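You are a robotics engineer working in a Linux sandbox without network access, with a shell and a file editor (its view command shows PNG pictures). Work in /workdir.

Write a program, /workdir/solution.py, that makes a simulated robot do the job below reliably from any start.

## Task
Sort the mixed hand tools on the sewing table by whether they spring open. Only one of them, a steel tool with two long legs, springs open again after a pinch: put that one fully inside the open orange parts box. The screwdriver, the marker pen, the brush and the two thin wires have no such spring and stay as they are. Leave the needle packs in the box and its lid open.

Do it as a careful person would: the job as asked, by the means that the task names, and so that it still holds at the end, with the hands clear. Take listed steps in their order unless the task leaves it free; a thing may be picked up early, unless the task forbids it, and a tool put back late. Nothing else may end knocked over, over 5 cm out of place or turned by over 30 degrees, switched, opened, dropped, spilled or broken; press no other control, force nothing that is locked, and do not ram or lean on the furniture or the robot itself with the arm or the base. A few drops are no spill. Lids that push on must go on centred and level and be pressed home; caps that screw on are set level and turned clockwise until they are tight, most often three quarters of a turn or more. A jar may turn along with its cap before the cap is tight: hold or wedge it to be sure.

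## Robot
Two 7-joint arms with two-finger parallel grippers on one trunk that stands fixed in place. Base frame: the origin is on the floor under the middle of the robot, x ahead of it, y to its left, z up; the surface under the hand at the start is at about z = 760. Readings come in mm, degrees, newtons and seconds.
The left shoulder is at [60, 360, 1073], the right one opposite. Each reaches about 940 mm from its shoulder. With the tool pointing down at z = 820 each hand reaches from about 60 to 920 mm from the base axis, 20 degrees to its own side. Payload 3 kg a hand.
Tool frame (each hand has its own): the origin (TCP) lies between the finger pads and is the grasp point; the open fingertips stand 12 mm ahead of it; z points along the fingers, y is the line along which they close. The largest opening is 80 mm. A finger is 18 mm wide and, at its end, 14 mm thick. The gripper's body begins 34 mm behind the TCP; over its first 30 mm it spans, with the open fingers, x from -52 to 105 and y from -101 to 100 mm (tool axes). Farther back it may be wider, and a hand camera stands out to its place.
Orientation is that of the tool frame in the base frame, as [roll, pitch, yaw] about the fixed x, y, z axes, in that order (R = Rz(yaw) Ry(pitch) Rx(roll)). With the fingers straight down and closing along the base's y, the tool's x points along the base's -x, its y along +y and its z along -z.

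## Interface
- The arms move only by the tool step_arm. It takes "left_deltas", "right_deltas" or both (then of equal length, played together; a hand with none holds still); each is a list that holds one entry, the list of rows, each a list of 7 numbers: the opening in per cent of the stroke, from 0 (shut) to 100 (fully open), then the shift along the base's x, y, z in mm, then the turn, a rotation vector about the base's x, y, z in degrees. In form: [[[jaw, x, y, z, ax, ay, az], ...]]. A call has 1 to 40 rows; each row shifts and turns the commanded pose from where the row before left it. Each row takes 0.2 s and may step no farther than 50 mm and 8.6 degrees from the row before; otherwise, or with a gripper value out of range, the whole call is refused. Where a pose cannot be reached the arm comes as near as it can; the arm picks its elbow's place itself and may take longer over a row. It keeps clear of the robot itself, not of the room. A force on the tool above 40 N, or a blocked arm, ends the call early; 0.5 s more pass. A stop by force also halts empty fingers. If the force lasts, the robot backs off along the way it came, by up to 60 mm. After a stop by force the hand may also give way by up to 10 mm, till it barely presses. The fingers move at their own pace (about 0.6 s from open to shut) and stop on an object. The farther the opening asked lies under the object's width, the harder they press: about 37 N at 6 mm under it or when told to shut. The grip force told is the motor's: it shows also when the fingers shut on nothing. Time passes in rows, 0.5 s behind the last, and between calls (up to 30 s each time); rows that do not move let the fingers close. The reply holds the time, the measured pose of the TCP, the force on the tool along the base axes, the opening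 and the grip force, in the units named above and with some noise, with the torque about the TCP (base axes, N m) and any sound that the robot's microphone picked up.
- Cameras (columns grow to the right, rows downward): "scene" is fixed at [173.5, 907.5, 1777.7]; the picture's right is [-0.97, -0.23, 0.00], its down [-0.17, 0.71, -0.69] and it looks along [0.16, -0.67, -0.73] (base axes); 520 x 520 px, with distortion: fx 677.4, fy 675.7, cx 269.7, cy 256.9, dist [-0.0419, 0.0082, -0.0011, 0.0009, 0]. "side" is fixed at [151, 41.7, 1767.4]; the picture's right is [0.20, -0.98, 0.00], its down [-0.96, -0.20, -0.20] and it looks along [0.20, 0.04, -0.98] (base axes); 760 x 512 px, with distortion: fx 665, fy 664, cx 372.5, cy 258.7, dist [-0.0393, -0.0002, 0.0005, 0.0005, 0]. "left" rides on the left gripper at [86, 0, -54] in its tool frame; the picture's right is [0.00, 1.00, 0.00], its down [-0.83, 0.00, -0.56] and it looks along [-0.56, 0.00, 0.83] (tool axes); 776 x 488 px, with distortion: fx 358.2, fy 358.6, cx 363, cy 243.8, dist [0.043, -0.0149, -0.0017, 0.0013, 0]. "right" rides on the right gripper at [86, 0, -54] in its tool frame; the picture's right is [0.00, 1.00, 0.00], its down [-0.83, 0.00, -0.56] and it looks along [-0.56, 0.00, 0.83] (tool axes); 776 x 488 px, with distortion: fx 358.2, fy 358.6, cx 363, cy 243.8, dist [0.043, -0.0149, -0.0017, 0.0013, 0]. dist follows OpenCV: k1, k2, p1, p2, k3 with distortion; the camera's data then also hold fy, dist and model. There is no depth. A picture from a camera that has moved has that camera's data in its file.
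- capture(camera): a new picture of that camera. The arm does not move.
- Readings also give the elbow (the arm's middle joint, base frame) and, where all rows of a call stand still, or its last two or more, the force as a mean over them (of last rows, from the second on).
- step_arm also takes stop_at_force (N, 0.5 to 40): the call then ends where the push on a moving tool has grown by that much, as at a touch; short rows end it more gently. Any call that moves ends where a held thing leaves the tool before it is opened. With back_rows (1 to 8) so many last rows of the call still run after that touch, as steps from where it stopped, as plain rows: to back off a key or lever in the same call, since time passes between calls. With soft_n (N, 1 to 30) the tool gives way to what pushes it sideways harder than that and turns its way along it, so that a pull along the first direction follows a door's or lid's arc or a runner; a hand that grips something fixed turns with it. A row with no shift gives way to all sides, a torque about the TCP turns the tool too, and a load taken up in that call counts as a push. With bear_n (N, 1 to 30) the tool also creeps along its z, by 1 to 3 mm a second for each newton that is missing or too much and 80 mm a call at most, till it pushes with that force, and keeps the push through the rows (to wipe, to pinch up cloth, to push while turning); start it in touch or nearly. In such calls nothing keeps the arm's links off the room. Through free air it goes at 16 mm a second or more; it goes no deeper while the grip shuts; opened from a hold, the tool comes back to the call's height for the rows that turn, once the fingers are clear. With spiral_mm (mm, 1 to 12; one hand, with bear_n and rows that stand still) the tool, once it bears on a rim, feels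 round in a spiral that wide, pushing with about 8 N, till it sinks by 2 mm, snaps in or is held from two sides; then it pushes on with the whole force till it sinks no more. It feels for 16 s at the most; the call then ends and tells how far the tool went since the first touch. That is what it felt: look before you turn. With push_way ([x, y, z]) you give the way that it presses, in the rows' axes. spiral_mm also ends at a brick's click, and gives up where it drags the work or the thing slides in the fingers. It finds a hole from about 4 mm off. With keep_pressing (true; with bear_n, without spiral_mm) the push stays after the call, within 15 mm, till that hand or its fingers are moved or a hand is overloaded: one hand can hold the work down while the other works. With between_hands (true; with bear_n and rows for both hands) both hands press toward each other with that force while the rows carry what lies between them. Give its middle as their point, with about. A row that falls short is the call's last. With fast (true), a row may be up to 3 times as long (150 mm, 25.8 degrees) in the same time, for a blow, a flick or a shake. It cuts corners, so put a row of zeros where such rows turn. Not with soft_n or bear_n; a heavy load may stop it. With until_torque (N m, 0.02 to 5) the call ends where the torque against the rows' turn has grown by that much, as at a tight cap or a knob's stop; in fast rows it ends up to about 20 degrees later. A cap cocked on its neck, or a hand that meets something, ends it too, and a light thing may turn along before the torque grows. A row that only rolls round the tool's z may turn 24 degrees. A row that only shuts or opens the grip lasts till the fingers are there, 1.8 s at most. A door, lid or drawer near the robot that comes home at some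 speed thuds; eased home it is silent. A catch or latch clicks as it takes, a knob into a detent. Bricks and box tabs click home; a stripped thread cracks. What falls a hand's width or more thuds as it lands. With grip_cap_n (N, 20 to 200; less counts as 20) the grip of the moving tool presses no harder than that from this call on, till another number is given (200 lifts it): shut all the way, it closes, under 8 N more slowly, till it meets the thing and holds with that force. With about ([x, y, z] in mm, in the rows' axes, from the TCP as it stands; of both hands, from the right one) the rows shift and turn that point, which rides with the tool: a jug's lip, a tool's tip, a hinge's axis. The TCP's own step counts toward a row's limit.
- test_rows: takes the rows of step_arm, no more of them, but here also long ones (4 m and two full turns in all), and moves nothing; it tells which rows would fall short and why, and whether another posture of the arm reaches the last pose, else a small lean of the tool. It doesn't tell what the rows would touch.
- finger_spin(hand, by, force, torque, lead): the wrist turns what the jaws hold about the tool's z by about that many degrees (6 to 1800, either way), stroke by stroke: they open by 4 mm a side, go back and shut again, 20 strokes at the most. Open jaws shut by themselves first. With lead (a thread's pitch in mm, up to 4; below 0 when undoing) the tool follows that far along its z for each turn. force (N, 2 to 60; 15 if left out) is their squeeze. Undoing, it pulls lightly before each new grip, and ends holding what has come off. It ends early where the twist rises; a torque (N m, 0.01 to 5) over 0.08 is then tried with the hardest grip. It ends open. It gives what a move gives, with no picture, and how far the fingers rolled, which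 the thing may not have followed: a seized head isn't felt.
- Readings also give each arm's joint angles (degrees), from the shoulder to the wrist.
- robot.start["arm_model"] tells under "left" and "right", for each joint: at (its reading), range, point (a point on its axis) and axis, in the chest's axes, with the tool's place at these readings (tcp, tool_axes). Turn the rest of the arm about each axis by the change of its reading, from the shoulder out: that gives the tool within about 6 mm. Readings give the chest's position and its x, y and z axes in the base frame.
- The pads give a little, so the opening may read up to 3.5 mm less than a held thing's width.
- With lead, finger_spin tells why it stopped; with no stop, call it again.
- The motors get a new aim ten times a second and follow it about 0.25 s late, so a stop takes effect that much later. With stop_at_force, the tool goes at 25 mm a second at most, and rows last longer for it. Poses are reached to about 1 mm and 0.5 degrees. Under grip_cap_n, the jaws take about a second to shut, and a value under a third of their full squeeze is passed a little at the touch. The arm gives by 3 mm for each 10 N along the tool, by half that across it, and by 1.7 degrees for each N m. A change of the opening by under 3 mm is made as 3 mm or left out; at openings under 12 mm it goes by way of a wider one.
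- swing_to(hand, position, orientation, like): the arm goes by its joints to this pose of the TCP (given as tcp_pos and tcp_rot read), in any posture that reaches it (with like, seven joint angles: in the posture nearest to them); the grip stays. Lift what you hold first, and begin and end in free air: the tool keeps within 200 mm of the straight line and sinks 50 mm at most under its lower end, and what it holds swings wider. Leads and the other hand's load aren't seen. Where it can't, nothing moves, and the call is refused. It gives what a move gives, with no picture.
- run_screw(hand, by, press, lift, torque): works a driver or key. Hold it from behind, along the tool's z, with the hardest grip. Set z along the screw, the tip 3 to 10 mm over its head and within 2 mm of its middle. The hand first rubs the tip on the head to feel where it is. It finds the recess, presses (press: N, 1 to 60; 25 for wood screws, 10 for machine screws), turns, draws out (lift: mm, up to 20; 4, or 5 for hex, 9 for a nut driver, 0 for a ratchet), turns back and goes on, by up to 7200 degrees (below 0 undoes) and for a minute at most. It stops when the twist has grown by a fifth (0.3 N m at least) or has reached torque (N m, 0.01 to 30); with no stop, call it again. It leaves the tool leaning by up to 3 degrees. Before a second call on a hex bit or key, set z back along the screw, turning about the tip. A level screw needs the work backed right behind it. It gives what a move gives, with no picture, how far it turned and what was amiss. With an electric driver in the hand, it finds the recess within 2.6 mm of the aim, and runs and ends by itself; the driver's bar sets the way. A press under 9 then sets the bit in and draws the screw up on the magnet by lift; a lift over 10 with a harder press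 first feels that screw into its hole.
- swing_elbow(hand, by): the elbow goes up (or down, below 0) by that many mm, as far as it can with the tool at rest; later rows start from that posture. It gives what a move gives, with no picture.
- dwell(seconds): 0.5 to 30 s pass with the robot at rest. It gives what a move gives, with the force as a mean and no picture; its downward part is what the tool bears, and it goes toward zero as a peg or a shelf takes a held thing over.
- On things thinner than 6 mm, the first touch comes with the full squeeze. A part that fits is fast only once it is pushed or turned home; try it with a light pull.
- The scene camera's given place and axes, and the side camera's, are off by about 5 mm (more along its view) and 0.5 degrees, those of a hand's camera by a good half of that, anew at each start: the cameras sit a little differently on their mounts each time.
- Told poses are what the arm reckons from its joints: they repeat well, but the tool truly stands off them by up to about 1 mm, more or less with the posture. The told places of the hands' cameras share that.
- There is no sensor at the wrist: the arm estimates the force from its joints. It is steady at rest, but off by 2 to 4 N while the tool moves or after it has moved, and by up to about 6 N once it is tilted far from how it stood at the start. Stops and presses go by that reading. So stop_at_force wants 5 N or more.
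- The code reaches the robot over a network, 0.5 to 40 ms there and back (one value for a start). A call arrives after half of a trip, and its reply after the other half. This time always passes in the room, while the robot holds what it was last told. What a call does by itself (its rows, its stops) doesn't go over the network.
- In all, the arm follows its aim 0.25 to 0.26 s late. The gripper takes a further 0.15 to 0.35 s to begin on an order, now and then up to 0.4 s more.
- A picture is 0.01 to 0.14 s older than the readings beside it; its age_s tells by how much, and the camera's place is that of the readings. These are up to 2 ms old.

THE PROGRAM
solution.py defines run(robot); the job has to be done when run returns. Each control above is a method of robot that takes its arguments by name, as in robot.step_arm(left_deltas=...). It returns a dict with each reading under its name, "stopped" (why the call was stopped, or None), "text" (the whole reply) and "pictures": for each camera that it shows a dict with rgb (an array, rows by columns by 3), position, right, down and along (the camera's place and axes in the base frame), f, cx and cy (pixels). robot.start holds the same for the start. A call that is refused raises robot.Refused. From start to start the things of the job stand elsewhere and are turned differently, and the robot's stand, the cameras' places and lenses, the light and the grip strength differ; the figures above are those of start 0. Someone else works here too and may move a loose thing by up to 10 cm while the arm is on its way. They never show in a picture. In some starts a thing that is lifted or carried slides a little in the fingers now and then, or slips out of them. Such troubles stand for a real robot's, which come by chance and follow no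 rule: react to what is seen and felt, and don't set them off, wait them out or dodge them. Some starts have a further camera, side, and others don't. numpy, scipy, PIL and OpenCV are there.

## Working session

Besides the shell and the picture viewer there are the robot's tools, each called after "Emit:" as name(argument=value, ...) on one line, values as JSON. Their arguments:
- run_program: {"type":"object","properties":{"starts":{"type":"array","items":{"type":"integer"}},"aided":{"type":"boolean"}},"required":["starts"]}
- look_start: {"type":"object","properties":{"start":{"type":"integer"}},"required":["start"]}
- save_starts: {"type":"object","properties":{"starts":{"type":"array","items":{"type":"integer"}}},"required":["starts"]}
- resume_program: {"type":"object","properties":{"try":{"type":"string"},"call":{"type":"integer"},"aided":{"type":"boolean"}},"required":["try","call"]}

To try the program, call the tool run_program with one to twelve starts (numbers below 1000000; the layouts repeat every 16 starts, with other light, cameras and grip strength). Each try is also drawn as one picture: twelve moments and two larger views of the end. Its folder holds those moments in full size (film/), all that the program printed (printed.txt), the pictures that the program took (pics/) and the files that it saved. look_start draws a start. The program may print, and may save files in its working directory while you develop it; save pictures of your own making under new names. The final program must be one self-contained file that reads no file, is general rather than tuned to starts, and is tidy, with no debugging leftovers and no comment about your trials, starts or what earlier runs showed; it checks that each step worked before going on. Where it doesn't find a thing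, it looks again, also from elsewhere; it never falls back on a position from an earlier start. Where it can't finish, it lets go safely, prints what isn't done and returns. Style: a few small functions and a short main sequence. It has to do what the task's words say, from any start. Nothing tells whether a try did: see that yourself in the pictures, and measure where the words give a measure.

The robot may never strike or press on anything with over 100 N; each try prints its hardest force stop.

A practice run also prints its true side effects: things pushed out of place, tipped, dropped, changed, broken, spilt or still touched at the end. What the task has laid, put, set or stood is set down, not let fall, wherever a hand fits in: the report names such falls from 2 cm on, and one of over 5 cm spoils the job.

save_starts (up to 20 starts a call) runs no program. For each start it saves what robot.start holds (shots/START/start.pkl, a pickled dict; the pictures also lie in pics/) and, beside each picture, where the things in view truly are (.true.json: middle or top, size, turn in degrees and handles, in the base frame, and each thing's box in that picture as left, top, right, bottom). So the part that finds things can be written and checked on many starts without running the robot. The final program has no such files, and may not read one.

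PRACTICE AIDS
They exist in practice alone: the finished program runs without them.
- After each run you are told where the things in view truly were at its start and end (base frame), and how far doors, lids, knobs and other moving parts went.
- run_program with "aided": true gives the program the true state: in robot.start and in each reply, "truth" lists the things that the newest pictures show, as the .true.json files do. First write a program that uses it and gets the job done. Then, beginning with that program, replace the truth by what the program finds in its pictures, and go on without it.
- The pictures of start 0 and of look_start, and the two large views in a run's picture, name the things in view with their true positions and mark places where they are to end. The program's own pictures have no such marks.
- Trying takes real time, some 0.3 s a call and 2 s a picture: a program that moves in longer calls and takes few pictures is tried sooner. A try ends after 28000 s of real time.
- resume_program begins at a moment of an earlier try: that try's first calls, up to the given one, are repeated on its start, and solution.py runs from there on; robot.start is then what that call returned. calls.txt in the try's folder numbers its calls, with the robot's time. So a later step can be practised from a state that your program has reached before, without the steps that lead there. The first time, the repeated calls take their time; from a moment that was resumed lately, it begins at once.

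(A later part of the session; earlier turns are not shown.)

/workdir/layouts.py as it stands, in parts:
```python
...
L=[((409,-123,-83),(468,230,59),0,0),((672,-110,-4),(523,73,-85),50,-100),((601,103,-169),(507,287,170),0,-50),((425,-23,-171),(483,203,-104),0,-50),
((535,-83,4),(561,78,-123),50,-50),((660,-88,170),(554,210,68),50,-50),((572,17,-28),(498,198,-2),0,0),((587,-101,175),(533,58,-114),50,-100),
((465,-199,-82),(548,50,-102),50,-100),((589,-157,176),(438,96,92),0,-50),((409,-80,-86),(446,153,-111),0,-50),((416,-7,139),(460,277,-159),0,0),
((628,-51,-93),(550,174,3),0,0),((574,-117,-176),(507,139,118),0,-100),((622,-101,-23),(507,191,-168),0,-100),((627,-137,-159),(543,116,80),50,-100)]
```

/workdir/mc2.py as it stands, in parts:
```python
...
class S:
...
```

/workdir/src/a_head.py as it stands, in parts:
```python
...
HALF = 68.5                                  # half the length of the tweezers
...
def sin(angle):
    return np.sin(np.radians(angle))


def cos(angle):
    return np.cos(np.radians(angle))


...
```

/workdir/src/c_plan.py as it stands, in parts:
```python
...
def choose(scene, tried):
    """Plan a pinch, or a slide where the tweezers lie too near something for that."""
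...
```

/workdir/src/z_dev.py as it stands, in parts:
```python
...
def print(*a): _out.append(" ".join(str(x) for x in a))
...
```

View /workdir/v/a.png

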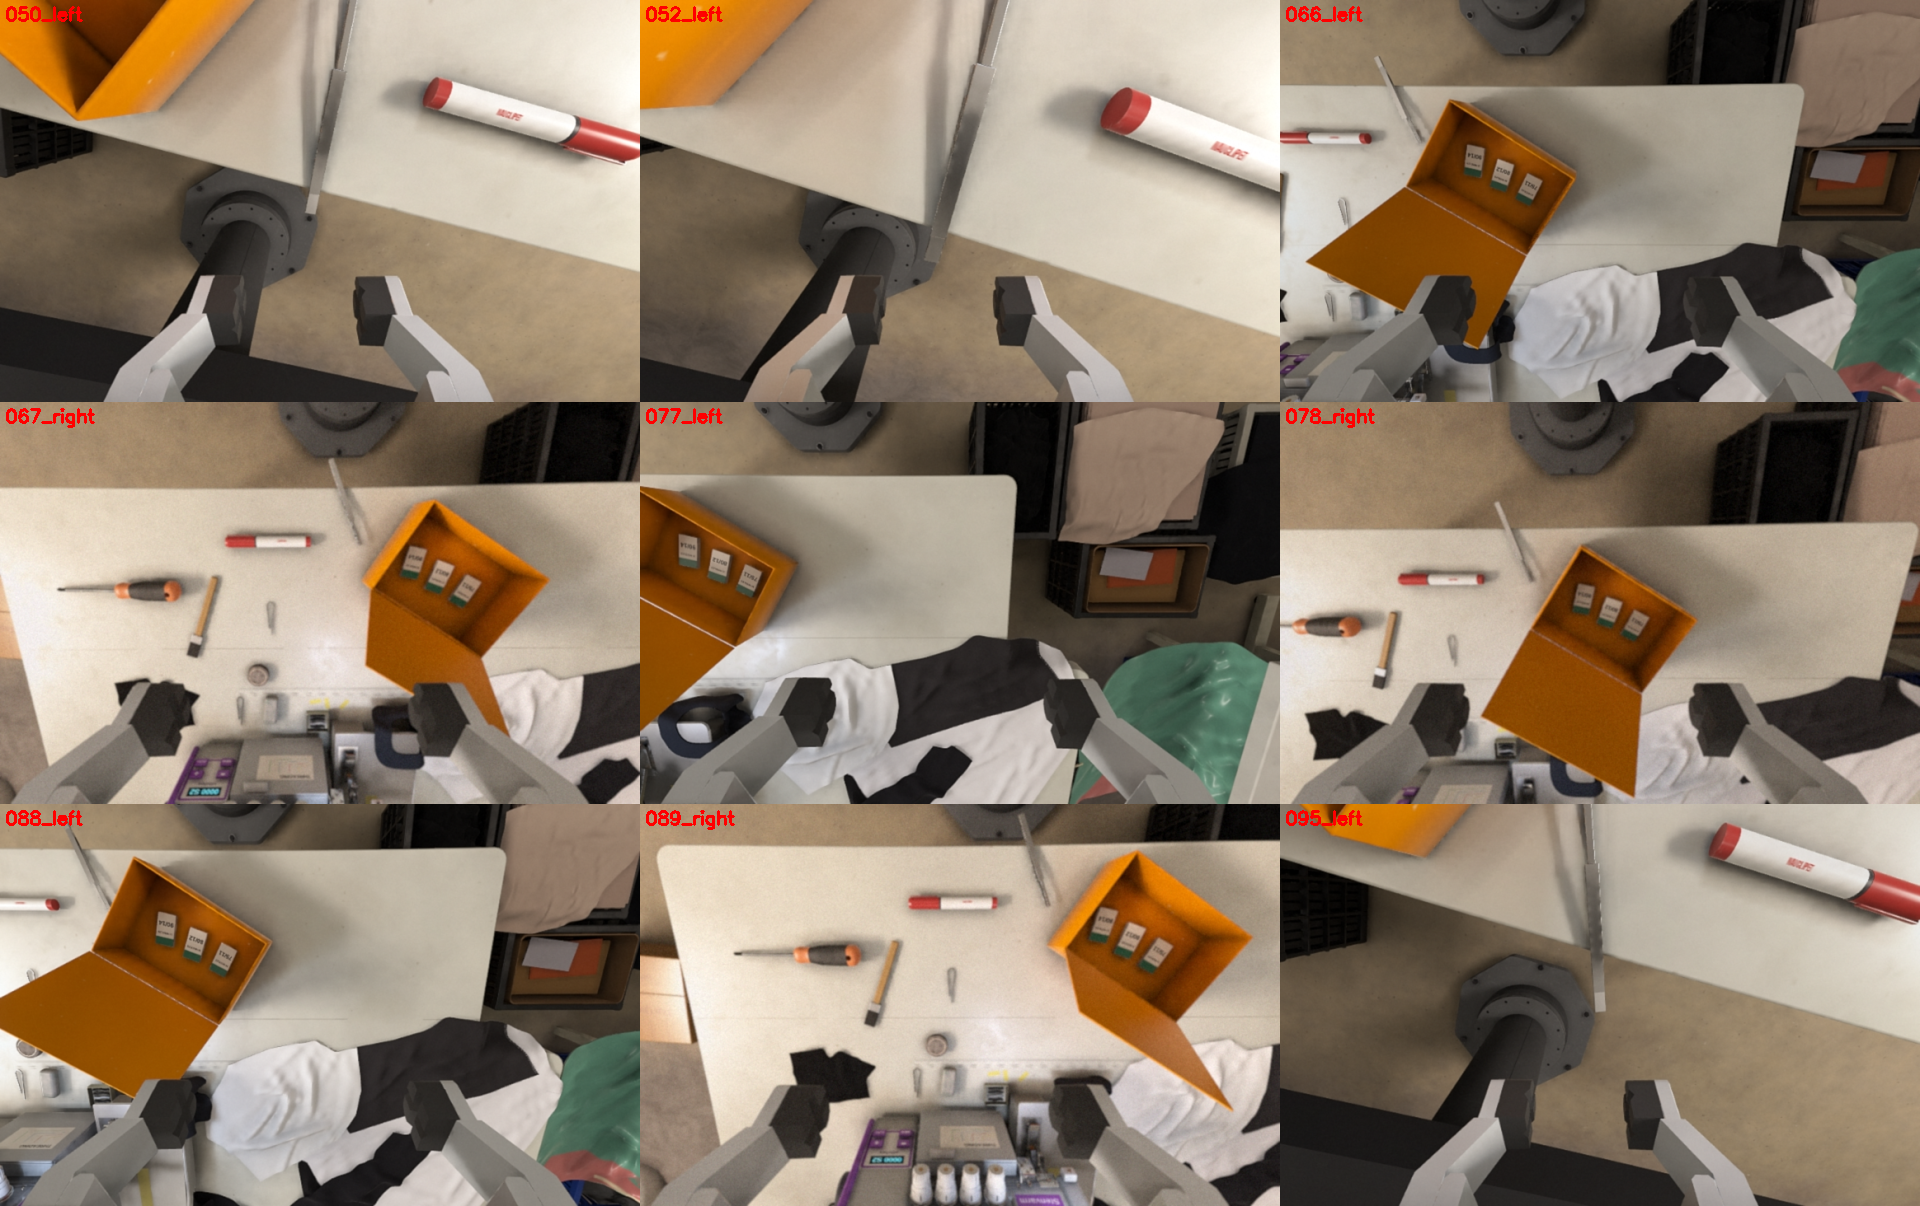

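Emit:
run_program(starts=[216,217,218,219,220,221,222,223])

```text
start 216: the program ran to its end; ended at 59 s after 24 calls; force stops 0; side effects: none; picture: runs/017_start216/film.png
truly, at the start (base frame, mm): tweezers middle [465.0, -199.0, 764.0], turned -82.0 degrees; parts box middle [548.0, 50.0, 796.0], turned -102.0 degrees; parts box lid middle [650.0, 28.0, 901.0], turned to 115.0 degrees (shut 0.0, open 115.0); lint brush middle [630.0, -367.0, 763.0], turned -20.0 degrees; cross screwdriver middle [580.0, -500.0, 775.0], turned -90.0 degrees; needle pack middle [555.0, 99.0, 767.0], turned -98.0 degrees; needle pack middle [548.0, 50.0, 767.0], turned -90.0 degrees; marker pen middle [500.0, -250.0, 769.0], turned -90.0 degrees; threading wire middle [631.0, -252.0, 762.0], turned -90.0 degrees; needle pack middle [541.0, 0.0, 767.0], turned -82.0 degrees; lower looper tension knob middle [858.0, -295.0, 937.0], turned to 0.0 degrees (shut -120.0, open 120.0); upper looper tension knob middle [858.0, -263.0, 937.0], turned to 0.0 degrees (shut -120.0, open 120.0); right needle tension knob middle [858.0, -231.0, 937.0], turned to 0.0 degrees (shut -120.0, open 120.0); elastic roll middle [738.0, -276.0, 766.0], turned -90.0 degrees; tweezers arm middle [459.0, -197.0, 764.0], turned to -0.0 degrees (shut 0.0, open 4.0); left needle tension knob middle [858.0, -199.0, 937.0], turned to 0.0 degrees (shut -120.0, open 120.0)
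truly, at the end (base frame, mm): tweezers middle [545.0, 52.0, 775.0], turned 34.0 degrees; parts box middle [548.0, 50.0, 796.0], turned -102.0 degrees; parts box lid middle [650.0, 28.0, 901.0], turned to 115.0 degrees (shut 0.0, open 115.0); tweezers arm middle [547.0, 46.0, 775.0], turned to -0.0 degrees (shut 0.0, open 4.0); needle pack middle [548.0, 50.0, 767.0], turned -90.0 degrees; needle pack middle [555.0, 99.0, 767.0], turned -98.0 degrees; needle pack middle [541.0, 0.0, 767.0], turned -82.0 degrees; lamp head middle [852.0, -122.0, 1086.0], turned to 0.0 degrees (shut -50.0, open 50.0); collar middle [833.0, -19.0, 802.0], its own corners [[818.0, 7.0, 761.0], [801.0, -64.0, 771.0], [868.0, -66.0, 826.0], [888.0, 24.0, 763.0]], 67% lying open; left needle tension knob middle [858.0, -199.0, 937.0], turned to 0.0 degrees (shut -120.0, open 120.0); needle bar middle [891.0, -116.0, 876.0], slid to 0.0 (shut 0.0, open 20.0); right needle tension knob middle [858.0, -231.0, 937.0], turned to 0.0 degrees (shut -120.0, open 120.0); marker pen middle [500.0, -250.0, 769.0], turned -90.0 degrees; threading wire middle [631.0, -252.0, 762.0], turned -90.0 degrees; cross screwdriver middle [580.0, -500.0, 775.0], turned -90.0 degrees; upper looper tension knob middle [858.0, -263.0, 937.0], turned to 0.0 degrees (shut -120.0, open 120.0)
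truly, parts that move: parts box lid turns from 0 (shut) to 115 (open) degrees: 115 at the start, 115 to 115 on the way, 115 at the end; lower looper tension knob turns from -120 (shut) to 120 (open) degrees: 0 at the start, 0 to 0 on the way, 0 at the end; upper looper tension knob turns from -120 (shut) to 120 (open) degrees: 0 at the start, 0 to 0 on the way, 0 at the end; right needle tension knob turns from -120 (shut) to 120 (open) degrees: 0 at the start, 0 to 0 on the way, 0 at the end; tweezers arm turns from 0 (shut) to 4 (open) degrees: -0 at the start, -0 to 4.3 on the way, -0 at the end; left needle tension knob turns from -120 (shut) to 120 (open) degrees: 0 at the start, 0 to 0 on the way, 0 at the end; plus key slides from 0 (shut) to 2 (open) mm: -0 at the start, -0 to -0 on the way, -0 at the end; minus key slides from 0 (shut) to 2 (open) mm: -0 at the start, -0 to -0 on the way, -0 at the end
Done: the tweezers lie in the box.

start 217: the program ran to its end; ended at 94 s after 37 calls; force stops 0; side effects: none; picture: runs/017_start217/film.png
truly, at the start (base frame, mm): tweezers middle [589.0, -157.0, 764.0], turned 176.0 degrees; parts box middle [438.0, 96.0, 796.0], turned 92.0 degrees; parts box lid middle [334.0, 92.0, 901.0], turned to 115.0 degrees (shut 0.0, open 115.0); marker pen middle [450.0, -200.0, 769.0], turned -90.0 degrees; threading wire middle [581.0, -202.0, 762.0], turned -90.0 degrees; tweezers arm middle [592.0, -151.0, 764.0], turned to -0.0 degrees (shut 0.0, open 4.0); lint brush middle [580.0, -317.0, 763.0], turned -20.0 degrees; lamp head middle [802.0, -72.0, 1086.0], turned to 0.0 degrees (shut -50.0, open 50.0); upper looper tension knob middle [808.0, -213.0, 937.0], turned to 0.0 degrees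 (shut -120.0, open 120.0); right needle tension knob middle [808.0, -181.0, 937.0], turned to 0.0 degrees (shut -120.0, open 120.0); lower looper tension knob middle [808.0, -245.0, 937.0], turned to 0.0 degrees (shut -120.0, open 120.0); left needle tension knob middle [808.0, -149.0, 937.0], turned to 0.0 degrees (shut -120.0, open 120.0); needle pack middle [433.0, 146.0, 767.0], turned 112.0 degrees; elastic roll middle [688.0, -226.0, 766.0], turned -90.0 degrees; needle pack middle [438.0, 96.0, 767.0], turned 104.0 degrees; cross screwdriver middle [530.0, -450.0, 775.0], turned -90.0 degrees
truly, at the end (base frame, mm): tweezers middle [440.0, 105.0, 775.0], turned 47.0 degrees; parts box middle [438.0, 96.0, 796.0], turned 92.0 degrees; parts box lid middle [334.0, 92.0, 901.0], turned to 115.0 degrees (shut 0.0, open 115.0); tweezers arm middle [443.0, 100.0, 775.0], turned to -0.0 degrees (shut 0.0, open 4.0); needle pack middle [438.0, 96.0, 767.0], turned 104.0 degrees; needle pack middle [443.0, 46.0, 767.0], turned 96.0 degrees; needle pack middle [433.0, 146.0, 767.0], turned 112.0 degrees; lamp head middle [802.0, -72.0, 1086.0], turned to 0.0 degrees (shut -50.0, open 50.0); collar middle [783.0, 31.0, 802.0], its own corners [[768.0, 57.0, 761.0], [751.0, -14.0, 771.0], [818.0, -16.0, 826.0], [838.0, 74.0, 763.0]], 67% lying open; marker pen middle [450.0, -200.0, 769.0], turned -90.0 degrees; cross screwdriver middle [530.0, -450.0, 775.0], turned -90.0 degrees; left needle tension knob middle [808.0, -149.0, 937.0], turned to 0.0 degrees (shut -120.0, open 120.0)
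truly, parts that move: parts box lid turns from 0 (shut) to 115 (open) degrees: 115 at the start, 115 to 115 on the way, 115 at the end; tweezers arm turns from 0 (shut) to 4 (open) degrees: -0 at the start, -0 to 4.4 on the way, -0 at the end; lamp head turns from -50 (shut) to 50 (open) degrees: 0 at the start, 0 to 0 on the way, 0 at the end; upper looper tension knob turns from -120 (shut) to 120 (open) degrees: 0 at the start, 0 to 0 on the way, 0 at the end; right needle tension knob turns from -120 (shut) to 120 (open) degrees: 0 at the start, 0 to 0 on the way, 0 at the end; lower looper tension knob turns from -120 (shut) to 120 (open) degrees: 0 at the start, 0 to 0 on the way, 0 at the end; left needle tension knob turns from -120 (shut) to 120 (open) degrees: 0 at the start, 0 to 0 on the way, 0 at the end; looper cover turns from 0 (shut) to 80 (open) degrees: -0 at the start, -0 to -0 on the way, -0 at the end
Done: the tweezers lie in the box.

start 218: the program ran to its end; ended at 53 s after 24 calls; force stops 0; side effects: none; picture: runs/017_start218/film.png
truly, at the start (base frame, mm): tweezers middle [409.0, -80.0, 764.0], turned -86.0 degrees; parts box middle [446.0, 153.0, 796.0], turned -111.0 degrees; lamp head middle [802.0, -72.0, 1086.0], turned to 0.0 degrees (shut -50.0, open 50.0); right needle tension knob middle [808.0, -181.0, 937.0], turned to 0.0 degrees (shut -120.0, open 120.0); upper looper tension knob middle [808.0, -213.0, 937.0], turned to 0.0 degrees (shut -120.0, open 120.0); left needle tension knob middle [808.0, -149.0, 937.0], turned to 0.0 degrees (shut -120.0, open 120.0); lower looper tension knob middle [808.0, -245.0, 937.0], turned to 0.0 degrees (shut -120.0, open 120.0); parts box lid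 middle [543.0, 115.0, 901.0], turned to 115.0 degrees (shut 0.0, open 115.0); lamp neck middle [897.0, -182.0, 1052.0], turned to 0.0 degrees (shut -25.0, open 70.0); machine thread middle [858.0, -335.0, 1065.0]; needle magnet middle [854.0, -315.0, 988.0], turned -70.0 degrees; machine thread middle [892.0, -307.0, 1065.0]; looper cover middle [817.0, -184.0, 845.0], turned to -0.0 degrees (shut 0.0, open 80.0); machine thread middle [930.0, -247.0, 1075.0]; threading wire middle [581.0, -202.0, 762.0], turned -90.0 degrees; oil plug middle [924.0, -155.0, 996.0], turned -90.0 degrees
truly, at the end (base frame, mm): tweezers middle [442.0, 146.0, 775.0], turned -157.0 degrees; parts box middle [446.0, 153.0, 796.0], turned -111.0 degrees; parts box lid middle [543.0, 115.0, 901.0], turned to 115.0 degrees (shut 0.0, open 115.0); tweezers arm middle [442.0, 152.0, 775.0], turned to -0.0 degrees (shut 0.0, open 4.0); needle pack middle [446.0, 153.0, 767.0], turned -99.0 degrees; needle pack middle [461.0, 201.0, 767.0], turned -107.0 degrees; needle pack middle [431.0, 105.0, 767.0], turned -91.0 degrees; lamp head middle [802.0, -72.0, 1086.0], turned to 0.0 degrees (shut -50.0, open 50.0); cross screwdriver middle [530.0, -450.0, 775.0], turned -90.0 degrees; collar middle [783.0, 31.0, 802.0], its own corners [[768.0, 57.0, 761.0], [751.0, -14.0, 771.0], [818.0, -16.0, 826.0], [838.0, 74.0, 763.0]], 67% lying open
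truly, parts that move: lamp head turns from -50 (shut) to 50 (open) degrees: 0 at the start, 0 to 0 on the way, 0 at the end; right needle tension knob turns from -120 (shut) to 120 (open) degrees: 0 at the start, 0 to 0 on the way, 0 at the end; upper looper tension knob turns from -120 (shut) to 120 (open) degrees: 0 at the start, 0 to 0 on the way, 0 at the end; left needle tension knob turns from -120 (shut) to 120 (open) degrees: 0 at the start, 0 to 0 on the way, 0 at the end; lower looper tension knob turns from -120 (shut) to 120 (open) degrees: 0 at the start, 0 to 0 on the way, 0 at the end; parts box lid turns from 0 (shut) to 115 (open) degrees: 115 at the start, 115 to 115 on the way, 115 at the end; lamp neck turns from -25 (shut) to 70 (open) degrees: 0 at the start, 0 to 0 on the way, 0 at the end; looper cover turns from 0 (shut) to 80 (open) degrees: -0 at the start, -0 to -0 on the way, -0 at the end
Done: the tweezers lie in the box.

start 219: the program ran to its end; ended at 59 s after 25 calls; force stops 0; side effects: none; picture: runs/017_start219/film.png
truly, at the start (base frame, mm): tweezers middle [416.0, -7.0, 764.0], turned 139.0 degrees; parts box middle [460.0, 277.0, 796.0], turned -159.0 degrees; lamp head middle [802.0, -22.0, 1086.0], turned to 0.0 degrees (shut -50.0, open 50.0); parts box lid middle [497.0, 179.0, 901.0], turned to 115.0 degrees (shut 0.0, open 115.0); left needle tension knob middle [808.0, -99.0, 937.0], turned to 0.0 degrees (shut -120.0, open 120.0); right needle tension knob middle [808.0, -131.0, 937.0], turned to 0.0 degrees (shut -120.0, open 120.0); upper looper tension knob middle [808.0, -163.0, 937.0], turned to 0.0 degrees (shut -120.0, open 120.0); lower looper tension knob middle [808.0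, -195.0, 937.0], turned to 0.0 degrees (shut -120.0, open 120.0); lamp neck middle [897.0, -132.0, 1052.0], turned to 0.0 degrees (shut -25.0, open 70.0); foot pressure screw middle [908.0, -10.0, 1006.0], turned to 0.0 degrees (shut -180.0, open 180.0); needle pack middle [415.0, 256.0, 767.0], turned -139.0 degrees; needle pack middle [460.0, 277.0, 767.0], turned -147.0 degrees; needle pack middle [505.0, 298.0, 767.0], turned -155.0 degrees; needle bar middle [841.0, -16.0, 876.0], slid to 0.0 (shut 0.0, open 20.0); oil plug middle [924.0, -105.0, 996.0], turned -90.0 degrees; looper cover middle [817.0, -133.0, 845.0], turned to -0.0 degrees (shut 0.0, open 80.0)
truly, at the end (base frame, mm): tweezers middle [464.0, 284.0, 773.0], turned -19.0 degrees; parts box middle [460.0, 277.0, 796.0], turned -159.0 degrees; parts box lid middle [497.0, 179.0, 901.0], turned to 115.0 degrees (shut 0.0, open 115.0); tweezers arm middle [462.0, 284.0, 779.0], turned to -0.0 degrees (shut 0.0, open 4.0); needle pack middle [460.0, 277.0, 767.0], turned -147.0 degrees; needle pack middle [505.0, 298.0, 767.0], turned -155.0 degrees; needle pack middle [415.0, 256.0, 767.0], turned -139.0 degrees; lamp head middle [802.0, -22.0, 1086.0], turned to 0.0 degrees (shut -50.0, open 50.0)
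truly, parts that move: lamp head turns from -50 (shut) to 50 (open) degrees: 0 at the start, 0 to 0 on the way, 0 at the end; parts box lid turns from 0 (shut) to 115 (open) degrees: 115 at the start, 115 to 115 on the way, 115 at the end; left needle tension knob turns from -120 (shut) to 120 (open) degrees: 0 at the start, 0 to 0 on the way, 0 at the end; right needle tension knob turns from -120 (shut) to 120 (open) degrees: 0 at the start, 0 to 0 on the way, 0 at the end; upper looper tension knob turns from -120 (shut) to 120 (open) degrees: 0 at the start, 0 to 0 on the way, 0 at the end; lower looper tension knob turns from -120 (shut) to 120 (open) degrees: 0 at the start, 0 to 0 on the way, 0 at the end; lamp neck turns from -25 (shut) to 70 (open) degrees: 0 at the start, 0 to 0 on the way, 0 at the end; foot pressure screw turns from -180 (shut) to 180 (open) degrees: 0 at the start, 0 to 0 on the way, 0 at the end
Done: the tweezers lie in the box.

start 220: the program ran to its end; ended at 49 s after 24 calls; force stops 0; side effects: none; picture: runs/017_start220/film.png
truly, at the start (base frame, mm): tweezers middle [628.0, -51.0, 764.0], turned -93.0 degrees; parts box middle [550.0, 174.0, 796.0], turned 3.0 degrees; parts box lid middle [545.0, 278.0, 901.0], turned to 115.0 degrees (shut 0.0, open 115.0); needle pack middle [600.0, 180.0, 767.0], turned 23.0 degrees; needle pack middle [550.0, 174.0, 767.0], turned 15.0 degrees; lamp head middle [802.0, -22.0, 1086.0], turned to 0.0 degrees (shut -50.0, open 50.0); lower looper tension knob middle [808.0, -195.0, 937.0], turned to 0.0 degrees (shut -120.0, open 120.0); needle pack middle [500.0, 168.0, 767.0], turned 7.0 degrees; upper looper tension knob middle [808.0, -163.0, 937.0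], turned to 0.0 degrees (shut -120.0, open 120.0); marker pen middle [450.0, -150.0, 769.0], turned -90.0 degrees; right needle tension knob middle [808.0, -131.0, 937.0], turned to 0.0 degrees (shut -120.0, open 120.0); left needle tension knob middle [808.0, -99.0, 937.0], turned to 0.0 degrees (shut -120.0, open 120.0); threading wire middle [581.0, -152.0, 762.0], turned -90.0 degrees; machine thread middle [858.0, -285.0, 1065.0]; lint brush middle [580.0, -267.0, 763.0], turned -20.0 degrees; needle magnet middle [854.0, -265.0, 988.0], turned -70.0 degrees
truly, at the end (base frame, mm): tweezers middle [554.0, 180.0, 773.0], turned -34.0 degrees; parts box middle [550.0, 174.0, 796.0], turned 3.0 degrees; parts box lid middle [545.0, 278.0, 901.0], turned to 115.0 degrees (shut 0.0, open 115.0); tweezers arm middle [552.0, 181.0, 779.0], turned to -0.0 degrees (shut 0.0, open 4.0); lamp head middle [802.0, -22.0, 1086.0], turned to 0.0 degrees (shut -50.0, open 50.0); needle pack middle [550.0, 174.0, 767.0], turned 15.0 degrees; needle pack middle [600.0, 180.0, 767.0], turned 23.0 degrees; needle pack middle [500.0, 168.0, 767.0], turned 7.0 degrees; collar middle [783.0, 81.0, 802.0], its own corners [[768.0, 107.0, 761.0], [751.0, 36.0, 771.0], [818.0, 34.0, 826.0], [838.0, 124.0, 763.0]], 67% lying open; needle bar middle [841.0, -16.0, 876.0], slid to 0.0 (shut 0.0, open 20.0); left needle tension knob middle [808.0, -99.0, 937.0], turned to 0.0 degrees (shut -120.0, open 120.0); foot pressure screw middle [908.0, -10.0, 1006.0], turned to 0.0 degrees (shut -180.0, open 180.0); shirt front piece middle [815.0, 280.0, 763.0], its own corners [[691.0, 399.0, 763.0], [725.0, 167.0, 763.0], [981.0, 217.0, 761.0], [877.0, 372.0, 765.0]], 100% lying open; right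 needle tension knob middle [808.0, -131.0, 937.0], turned to 0.0 degrees (shut -120.0, open 120.0); upper looper tension knob middle [808.0, -163.0, 937.0], turned to 0.0 degrees (shut -120.0, open 120.0); presser foot middle [899.0, -16.0, 847.0], slid to -0.0 (shut 0.0, open 8.0)
truly, parts that move: parts box lid turns from 0 (shut) to 115 (open) degrees: 115 at the start, 115 to 115 on the way, 115 at the end; lamp head turns from -50 (shut) to 50 (open) degrees: 0 at the start, 0 to 0 on the way, 0 at the end; lower looper tension knob turns from -120 (shut) to 120 (open) degrees: 0 at the start, 0 to 0 on the way, 0 at the end; upper looper tension knob turns from -120 (shut) to 120 (open) degrees: 0 at the start, 0 to 0 on the way, 0 at the end; right needle tension knob turns from -120 (shut) to 120 (open) degrees: 0 at the start, 0 to 0 on the way, 0 at the end; left needle tension knob turns from -120 (shut) to 120 (open) degrees: 0 at the start, 0 to 0 on the way, 0 at the end; lamp neck turns from -25 (shut) to 70 (open) degrees: 0 at the start, 0 to 0 on the way, 0 at the end; tweezers arm turns from 0 (shut) to 4 (open) degrees: -0 at the start, -0 to 4.4 on the way, -0 at the end
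Done: the tweezers lie in the box.

start 221: the program ran to its end; ended at 76 s after 36 calls; force stops 0; side effects: none; picture: runs/017_start221/film.png
truly, at the start (base frame, mm): tweezers middle [574.0, -117.0, 764.0], turned -176.0 degrees; parts box middle [507.0, 139.0, 796.0], turned 118.0 degrees; parts box lid middle [415.0, 90.0, 901.0], turned to 115.0 degrees (shut 0.0, open 115.0); needle pack middle [481.0, 181.0, 767.0], turned 138.0 degrees; needle pack middle [507.0, 139.0, 767.0], turned 130.0 degrees; needle pack middle [533.0, 96.0, 767.0], turned 122.0 degrees; upper looper tension knob middle [808.0, -263.0, 937.0], turned to 0.0 degrees (shut -120.0, open 120.0); right needle tension knob middle [808.0, -231.0, 937.0], turned to 0.0 degrees (shut -120.0, open 120.0); lower looper tension knob middle [808.0, -295.0, 937.0], turned to 0.0 degrees (shut -120.0, open 120.0); left needle tension knob middle [808.0, -199.0, 937.0], turned to 0.0 degrees (shut -120.0, open 120.0); marker pen middle [450.0, -250.0, 769.0], turned -90.0 degrees; machine thread middle [858.0, -385.0, 1065.0]; threading wire middle [581.0, -252.0, 762.0], turned -90.0 degrees; needle magnet middle [854.0, -365.0, 988.0], turned -70.0 degrees; lamp neck middle [897.0, -232.0, 1052.0], turned to 0.0 degrees (shut -25.0, open 70.0); lint brush middle [580.0, -367.0, 763.0], turned -20.0 degrees
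truly, at the end (base frame, mm): tweezers middle [509.0, 150.0, 773.0], turned -18.0 degrees; parts box middle [507.0, 139.0, 796.0], turned 118.0 degrees; parts box lid middle [415.0, 90.0, 901.0], turned to 115.0 degrees (shut 0.0, open 115.0); tweezers arm middle [506.0, 151.0, 779.0], turned to -0.0 degrees (shut 0.0, open 4.0); needle pack middle [507.0, 139.0, 767.0], turned 130.0 degrees; needle pack middle [533.0, 96.0, 767.0], turned 122.0 degrees; needle pack middle [481.0, 181.0, 767.0], turned 138.0 degrees; collar middle [783.0, -19.0, 802.0], its own corners [[768.0, 7.0, 761.0], [751.0, -64.0, 771.0], [818.0, -66.0, 826.0], [838.0, 24.0, 763.0]], 67% lying open; cross screwdriver middle [530.0, -500.0, 775.0], turned -90.0 degrees; shirt front piece middle [815.0, 180.0, 763.0], its own corners [[691.0, 299.0, 763.0], [725.0, 67.0, 763.0], [981.0, 117.0, 761.0], [877.0, 272.0, 765.0]], 100% lying open; needle bar middle [841.0, -116.0, 876.0], slid to 0.0 (shut 0.0, open 20.0)
truly, parts that move: parts box lid turns from 0 (shut) to 115 (open) degrees: 115 at the start, 115 to 115 on the way, 115 at the end; upper looper tension knob turns from -120 (shut) to 120 (open) degrees: 0 at the start, 0 to 0 on the way, 0 at the end; right needle tension knob turns from -120 (shut) to 120 (open) degrees: 0 at the start, 0 to 0 on the way, 0 at the end; lower looper tension knob turns from -120 (shut) to 120 (open) degrees: 0 at the start, 0 to 0 on the way, 0 at the end; left needle tension knob turns from -120 (shut) to 120 (open) degrees: 0 at the start, 0 to 0 on the way, 0 at the end; lamp neck turns from -25 (shut) to 70 (open) degrees: 0 at the start, 0 to 0 on the way, 0 at the end; tweezers arm turns from 0 (shut) to 4 (open) degrees: -0 at the start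, -0 to 4.4 on the way, -0 at the end; foot pressure screw turns from -180 (shut) to 180 (open) degrees: 0 at the start, 0 to 0 on the way, 0 at the end
Done: the tweezers lie in the box.

start 222: the program ran to its end; ended at 57 s after 24 calls; force stops 0; side effects: none; picture: runs/017_start222/film.png
truly, at the start (base frame, mm): tweezers middle [622.0, -101.0, 764.0], turned -23.0 degrees; parts box middle [507.0, 191.0, 796.0], turned -168.0 degrees; lamp head middle [802.0, -122.0, 1086.0], turned to 0.0 degrees (shut -50.0, open 50.0); parts box lid middle [528.0, 89.0, 901.0], turned to 115.0 degrees (shut 0.0, open 115.0); left needle tension knob middle [808.0, -199.0, 937.0], turned to 0.0 degrees (shut -120.0, open 120.0); needle pack middle [555.0, 204.0, 767.0], turned -164.0 degrees; right needle tension knob middle [808.0, -231.0, 937.0], turned to 0.0 degrees (shut -120.0, open 120.0); needle pack middle [507.0, 191.0, 767.0], turned -156.0 degrees; upper looper tension knob middle [808.0, -263.0, 937.0], turned to 0.0 degrees (shut -120.0, open 120.0); lower looper tension knob middle [808.0, -295.0, 937.0], turned to 0.0 degrees (shut -120.0, open 120.0); needle pack middle [459.0, 177.0, 767.0], turned -148.0 degrees; lamp neck middle [897.0, -232.0, 1052.0], turned to 0.0 degrees (shut -25.0, open 70.0); tweezers arm middle [618.0, -105.0, 764.0], turned to -0.0 degrees (shut 0.0, open 4.0); threading wire middle [581.0, -252.0, 762.0], turned -90.0 degrees; marker pen middle [450.0, -250.0, 769.0], turned -90.0 degrees; foot pressure screw middle [908.0, -110.0, 1006.0], turned to 0.0 degrees (shut -180.0, open 180.0)
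truly, at the end (base frame, mm): tweezers middle [519.0, 207.0, 773.0], turned -25.0 degrees; parts box middle [507.0, 191.0, 796.0], turned -168.0 degrees; parts box lid middle [528.0, 89.0, 901.0], turned to 115.0 degrees (shut 0.0, open 115.0); tweezers arm middle [517.0, 208.0, 779.0], turned to -0.0 degrees (shut 0.0, open 4.0); needle pack middle [555.0, 204.0, 767.0], turned -164.0 degrees; needle pack middle [507.0, 191.0, 767.0], turned -156.0 degrees; needle pack middle [459.0, 177.0, 767.0], turned -148.0 degrees; lamp head middle [802.0, -122.0, 1086.0], turned to 0.0 degrees (shut -50.0, open 50.0); cross screwdriver middle [530.0, -500.0, 775.0], turned -90.0 degrees; shirt front piece middle [815.0, 180.0, 763.0], its own corners [[691.0, 299.0, 763.0], [725.0, 67.0, 763.0], [981.0, 117.0, 761.0], [877.0, 272.0, 765.0]], 100% lying open; collar middle [783.0, -19.0, 802.0], its own corners [[768.0, 7.0, 761.0], [751.0, -64.0, 771.0], [818.0, -66.0, 826.0], [838.0, 24.0, 763.0]], 67% lying open
truly, parts that move: lamp head turns from -50 (shut) to 50 (open) degrees: 0 at the start, 0 to 0 on the way, 0 at the end; parts box lid turns from 0 (shut) to 115 (open) degrees: 115 at the start, 115 to 115 on the way, 115 at the end; left needle tension knob turns from -120 (shut) to 120 (open) degrees: 0 at the start, 0 to 0 on the way, 0 at the end; right needle tension knob turns from -120 (shut) to 120 (open) degrees: 0 at the start, 0 to 0 on the way, 0 at the end; upper looper tension knob turns from -120 (shut) to 120 (open) degrees: 0 at the start, 0 to 0 on the way, 0 at the end; lower looper tension knob turns from -120 (shut) to 120 (open) degrees: 0 at the start, 0 to 0 on the way, 0 at the end; lamp neck turns from -25 (shut) to 70 (open) degrees: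 0 at the start, 0 to 0 on the way, 0 at the end; tweezers arm turns from 0 (shut) to 4 (open) degrees: -0 at the start, -0 to 4.3 on the way, -0 at the end
Done: the tweezers lie in the box.

start 223: the program ran to its end; ended at 50 s after 24 calls; force stops 0; side effects: none; picture: runs/017_start223/film.png
truly, at the start (base frame, mm): tweezers middle [627.0, -137.0, 764.0], turned -159.0 degrees; parts box middle [543.0, 116.0, 796.0], turned 80.0 degrees; marker pen middle [500.0, -250.0, 769.0], turned -90.0 degrees; threading wire middle [631.0, -252.0, 762.0], turned -90.0 degrees; parts box lid middle [440.0, 134.0, 901.0], turned to 115.0 degrees (shut 0.0, open 115.0); tweezers arm middle [627.0, -131.0, 764.0], turned to -0.0 degrees (shut 0.0, open 4.0); left needle tension knob middle [858.0, -199.0, 937.0], turned to 0.0 degrees (shut -120.0, open 120.0); right needle tension knob middle [858.0, -231.0, 937.0], turned to 0.0 degrees (shut -120.0, open 120.0); upper looper tension knob middle [858.0, -263.0, 937.0], turned to 0.0 degrees (shut -120.0, open 120.0); lint brush middle [630.0, -367.0, 763.0], turned -20.0 degrees; lower looper tension knob middle [858.0, -295.0, 937.0], turned to 0.0 degrees (shut -120.0, open 120.0); elastic roll middle [738.0, -276.0, 766.0], turned -90.0 degrees; needle pack middle [548.0, 166.0, 767.0], turned 100.0 degrees; needle pack middle [543.0, 116.0, 767.0], turned 92.0 degrees; looper cover middle [867.0, -234.0, 845.0], turned to -0.0 degrees (shut 0.0, open 80.0); cross screwdriver middle [580.0, -500.0, 775.0], turned -90.0 degrees
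truly, at the end (base frame, mm): tweezers middle [553.0, 105.0, 773.0], turned -146.0 degrees; parts box middle [543.0, 116.0, 796.0], turned 80.0 degrees; parts box lid middle [440.0, 134.0, 901.0], turned to 115.0 degrees (shut 0.0, open 115.0); tweezers arm middle [555.0, 106.0, 779.0], turned to -0.0 degrees (shut 0.0, open 4.0); needle pack middle [543.0, 116.0, 767.0], turned 92.0 degrees; needle pack middle [538.0, 66.0, 767.0], turned 84.0 degrees; needle pack middle [548.0, 166.0, 767.0], turned 100.0 degrees; collar middle [833.0, -19.0, 802.0], its own corners [[818.0, 7.0, 761.0], [801.0, -64.0, 771.0], [868.0, -66.0, 826.0], [888.0, 24.0, 763.0]], 67% lying open; shirt front piece middle [865.0, 180.0, 763.0], its own corners [[741.0, 299.0, 763.0], [775.0, 67.0, 763.0], [1031.0, 117.0, 761.0], [927.0, 272.0, 765.0]], 100% lying open; cross screwdriver middle [580.0, -500.0, 775.0], turned -90.0 degrees; needle bar middle [891.0, -116.0, 876.0], slid to 0.0 (shut 0.0, open 20.0); left needle tension knob middle [858.0, -199.0, 937.0], turned to 0.0 degrees (shut -120.0, open 120.0)
truly, parts that move: parts box lid turns from 0 (shut) to 115 (open) degrees: 115 at the start, 115 to 115 on the way, 115 at the end; tweezers arm turns from 0 (shut) to 4 (open) degrees: -0 at the start, -0 to 4.3 on the way, -0 at the end; left needle tension knob turns from -120 (shut) to 120 (open) degrees: 0 at the start, 0 to 0 on the way, 0 at the end; right needle tension knob turns from -120 (shut) to 120 (open) degrees: 0 at the start, 0 to 0 on the way, 0 at the end; upper looper tension knob turns from -120 (shut) to 120 (open) degrees: 0 at the start, 0 to 0 on the way, 0 at the end; lower looper tension knob turns from -120 (shut) to 120 (open) degrees: 0 at the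 start, 0 to 0 on the way, 0 at the end; looper cover turns from 0 (shut) to 80 (open) degrees: -0 at the start, -0 to -0 on the way, -0 at the end; needle bar slides from 0 (shut) to 20 (open) mm: 0 at the start, 0 to 0 on the way, 0 at the end
Done: the tweezers lie in the box.
```

```bash
cd /workdir && cat > inside.py <<'E'
import numpy as np,sys
def check(rows):
    for s,(x,y,z,t),(bx,by,bt) in rows:
        u=np.array([np.cos(np.radians(t)),np.sin(np.radians(t))]); n=np.array([-u[1],u[0]])
        R=np.array([[np.cos(np.radians(bt)),-np.sin(np.radians(bt))],[np.sin(np.radians(bt)),np.cos(np.radians(bt))]])
        P=np.array([np.array([x-bx,y-by])+a*68.5*u+b*8*n for a in(-1,1) for b in(-1,1)])@R
        print(s,'room to inner walls (long, short):',np.round(np.array([98.5,68.5])-abs(P).max(0)),'under rim',832-z)
if __name__=='__main__': check([
(208,(466,225,775,-167),(468,230,59)),(209,(515,73,778,127),(523,73,-85)),(210,(504,292,775,33),(507,287,170)),(211,(486,197,773,-143),(483,203,-104)),
(212,(559,70,774,9),(561,78,-123)),(213,(553,210,775,26),(554,210,68)),(214,(497,199,775,-44),(498,198,-2)),(215,(529,53,775,-155),(533,58,-114)),
(216,(545,52,775,34),(548,50,-102)),(217,(440,105,775,47),(438,96,92)),(218,(442,146,775,-157),(446,153,-111)),(219,(464,284,773,-19),(460,277,-159)),
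(220,(554,180,773,-34),(550,174,3)),(221,(509,150,773,-18),(507,139,118)),(222,(519,207,773,-25),(507,191,-168)),(223,(553,105,773,-146),(543,116,80))])
E
python inside.py; cat mc4.py; cat layouts.py | head -40
```

```text
208 room to inner walls (long, short): [40. 13.] under rim 57
209 room to inner walls (long, short): [35. 17.] under rim 54
210 room to inner walls (long, short): [39. 12.] under rim 57
211 room to inner walls (long, short): [35. 15.] under rim 59
212 room to inner walls (long, short): [39. 10.] under rim 58
213 room to inner walls (long, short): [42. 16.] under rim 57
214 room to inner walls (long, short): [41. 16.] under rim 57
215 room to inner walls (long, short): [35. 16.] under rim 57
216 room to inner walls (long, short): [42. 12.] under rim 57
217 room to inner walls (long, short): [35. 12.] under rim 57
218 room to inner walls (long, short): [37. 12.] under rim 57
219 room to inner walls (long, short): [35. 13.] under rim 59
220 room to inner walls (long, short): [35. 15.] under rim 59
221 room to inner walls (long, short): [35.  8.] under rim 59
222 room to inner walls (long, short): [24.  8.] under rim 59
223 room to inner walls (long, short): [36.  2.] under rim 59
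from mc2 import *
import sys
rng=np.random.default_rng(int(sys.argv[1]))
def wmin(a,goal,sc,grip):
    w=plan_way(a,goal,sc,grip); P=between([a.pose,*w],10,5); pts=obstacles(sc)
    return min(margin(a.hand,p,pts,a.opening,grip) for p in P)
for n in range(int(sys.argv[2])):
    dx,dy=rng.choice([0,50]),rng.choice([0,-50,-100])
    while True:
        box=np.array([rng.uniform(435,555)+dx*0.5,rng.uniform(130,340)+dy,rng.uniform(-180,180)])
        t=np.array([rng.uniform(405,650)+dx,rng.uniform(-140,170)+dy,rng.uniform(-180,180)])
        sc=S(t,box,dx,dy); body=grid(t,(68,0),0)[::8,0]
        inside=(abs((body-frame(sc.box)[0])@frame(sc.box)[1])[:,:2]<BOX[:2]+15).all(1).any()
        if not inside and sc.room(body)>2 and body[:,0].min()>sc.edge-10 and body[:,0].max()<sc.edge+340: break
    tried=[]; s=f"{dx},{dy} b{box} t{t}"; worst=99
    try:
        for k in range(6):
            p=choose(sc,tried); tried.append(p); w=wmin(A(p.hand,np.array([540,30+180*SIDE[p.hand],1170,0,20.]),p.opening),backed(p.pose,HOVER),sc,None)
            s+=f" | {'P' if p.grip else 'S'}{p.hand[0]} s{p.score:.0f} m{p.margin:.0f} w{w:.0f}"; worst=min(worst,p.margin,w)
            if p.grip: break
            sc.tweezers=sc.tweezers+p.shift*0.85
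        else: raise Failed
        r=plan_release(p.hand,sc.box,p.grip); w=wmin(A(p.hand,backed(p.pose,40),0),backed(r.pose,HOVER),sc,p.grip); s+=f" | R m{r.margin:.0f} w{w:.0f}"; worst=min(worst,r.margin+3,w)
    except Failed: s+=' FAILED'; worst=-99
    print(round(worst),len(tried),s,flush=True)
# (tweezers x,y,yaw), (box x,y,yaw), stand dx, dy
L=[((409,-123,-83),(468,230,59),0,0),((672,-110,-4),(523,73,-85),50,-100),((601,103,-169),(507,287,170),0,-50),((425,-23,-171),(483,203,-104),0,-50),
((535,-83,4),(561,78,-123),50,-50),((660,-88,170),(554,210,68),50,-50),((572,17,-28),(498,198,-2),0,0),((587,-101,175),(533,58,-114),50,-100),
((465,-199,-82),(548,50,-102),50,-100),((589,-157,176),(438,96,92),0,-50),((409,-80,-86),(446,153,-111),0,-50),((416,-7,139),(460,277,-159),0,0),
((628,-51,-93),(550,174,3),0,0),((574,-117,-176),(507,139,118),0,-100),((622,-101,-23),(507,191,-168),0,-100),((627,-137,-159),(543,116,80),50,-100)]
```

View /workdir/runs/017_start222/film.png

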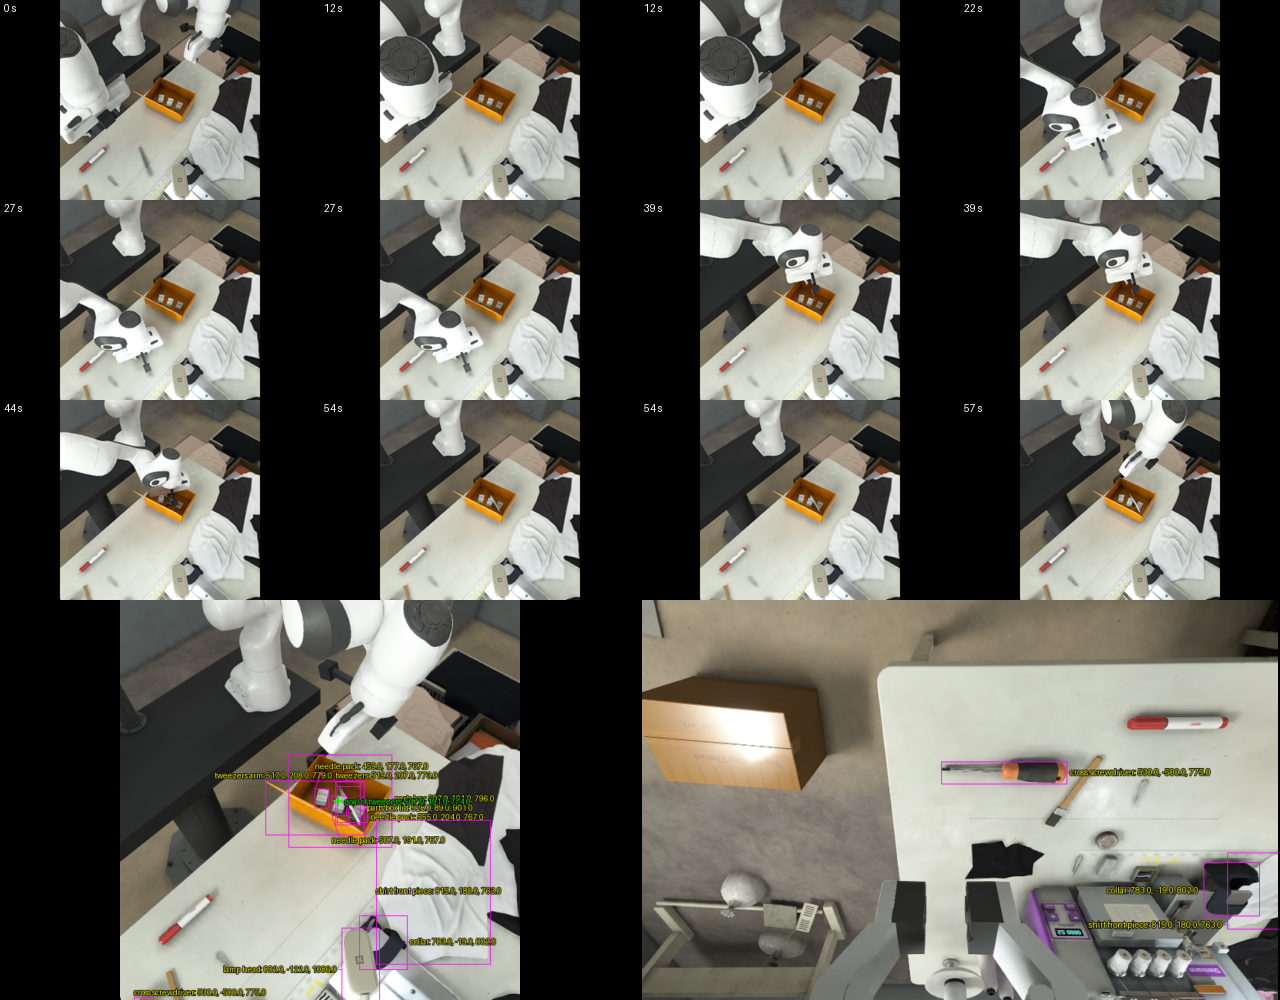

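```bash
cd /workdir && sed -n 1,60p mc2.py; cat > e1.py <<'E'
from mc2 import *
from layouts import L
for i in (1,2,4,5,7,9):
    t,b,dx,dy=L[i]; sc=S(np.array(t,float),np.array(b,float),dx,dy); tried=[]
    s=f"L{i} edge {sc.edge}"
    for k in range(6):
        p=choose(sc,tried); tried.append(p)
        s+=f"\n   {'P' if p.grip else 'S'}{p.hand[0]} s{p.score:.0f} m{p.margin:.0f} at {np.round(sc.tweezers)} over {sc.edge-sc.tweezers[0]+HALF*abs(cos(sc.tweezers[2])):.0f} pose {np.round(p.pose)} shift {None if p.grip else np.round(p.shift)}"
        if p.grip: break
        sc.tweezers=sc.tweezers+p.shift*0.85
    print(s)
E
python e1.py
```

```text
import time,sys
exec(open('src/a_head.py').read()+open('src/b_vision.py').read()+open('src/c_plan.py').read())
from layouts import L
np.set_printoptions(suppress=True,precision=0,linewidth=200)
class S:
    def __init__(s,tw,box,dx,dy):
        s.box=np.array(box,float); s.edge=371+dx; s.tweezers=np.array(tw,float)
        segs=[((450,-217),(450,-83),14),((550,-152),(612,-152),8),((508,-241),(652,-293),12),((688,-176),(688,-176),24)]
        s.c=[(np.array(a)+(dx,dy)+(np.array(b)-a)*t,r) for a,b,r in segs for t in np.linspace(0,1,20)]
        s.C=np.array([c for c,r in s.c]); s.R=np.array([r for c,r in s.c])
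    def room(s,P): return max(0,(np.linalg.norm(P[:,None,:2]-s.C,axis=2)-s.R).min())
def show(p): return None if p is None else f"s{p.score:.0f} m{p.margin:.0f} {p.hand} {p.pose} o{p.opening:.0f} {p.grip and tuple(round(float(g)) for g in p.grip)} {p.shift}"
class A:
    def __init__(s,hand,pose,opening): s.hand=hand; s.opening=opening; s.pose=s.unwound(pose)
    def unwound(self, pose): return np.r_[pose[:3], posture(self.hand, np.array(pose, float))[2], pose[4]]
def way(a,goal,sc,grip):
    w=plan_way(a,goal,sc,grip); P=between([a.pose,*w],10,5); pts=obstacles(sc)
    m=[margin(a.hand,p,pts,a.opening,grip) for p in P]
    return f"way min {min(m):.0f} ends {m[0]:.0f},{m[-1]:.0f} z {P[:,2].max():.0f} x-edge {P[:,0].min()-sc.edge:.0f} n {len(P)}"
if __name__=='__main__':
  for i,(tw,box,dx,dy) in enumerate(L):
    sc=S(tw,box,dx,dy); tried=[]
    for k in range(4):
        t=time.time(); p=choose(sc,tried); tried.append(p); t=time.time()-t
        print(i,show(p),f'{t:.1f}s',way(A(p.hand,np.array([540,30+180*SIDE[p.hand],1170,0,20.]),p.opening),backed(p.pose,HOVER),sc,None))
        if p.grip: break
        sc.tweezers=sc.tweezers+p.shift*0.85
    r=plan_release(p.hand,sc.box,p.grip); t=time.time()
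    print('     rel',show(r),way(A(p.hand,backed(p.pose,40),0),backed(r.pose,HOVER),sc,p.grip),f'{time.time()-t:.1f}s')
L1 edge 421
   Pr s16 m32 at [ 672. -110.   -4.] over -183 pose [ 702. -112.  772.  341.    0.] shift None
L2 edge 371
   Sl s37 m28 at [ 601.  103. -169.] over -163 pose [ 601.  104.  782. -124.   43.] shift [ -0. -80.   0.]
   Pl s19 m25 at [ 601.   35. -169.] over -163 pose [569.  27. 774. 221.  14.] shift None
L4 edge 421
   Sl s40 m25 at [535. -83.   4.] over -46 pose [511. -81. 782. 244.  25.] shift [-39. -23.   0.]
   Pl s8 m17 at [ 502. -102.    4.] over -13 pose [ 467. -105.  774.  184.   22.] shift None
L5 edge 421
   Pl s25 m31 at [660. -88. 170.] over -172 pose [628. -82. 774. 530.  14.] shift None
L7 edge 421
   Sr s17 m10 at [ 587. -101.  175.] over -98 pose [ 636. -100.  782.  475.  -15.] shift [ -0. -80.   0.]
   Pr s18 m26 at [ 587. -169.  175.] over -98 pose [ 605. -171.  774.  340.   14.] shift None
L9 edge 371
   Pl s25 m36 at [ 589. -157.  176.] over -150 pose [ 556. -155.  774.  536.   14.] shift None
```

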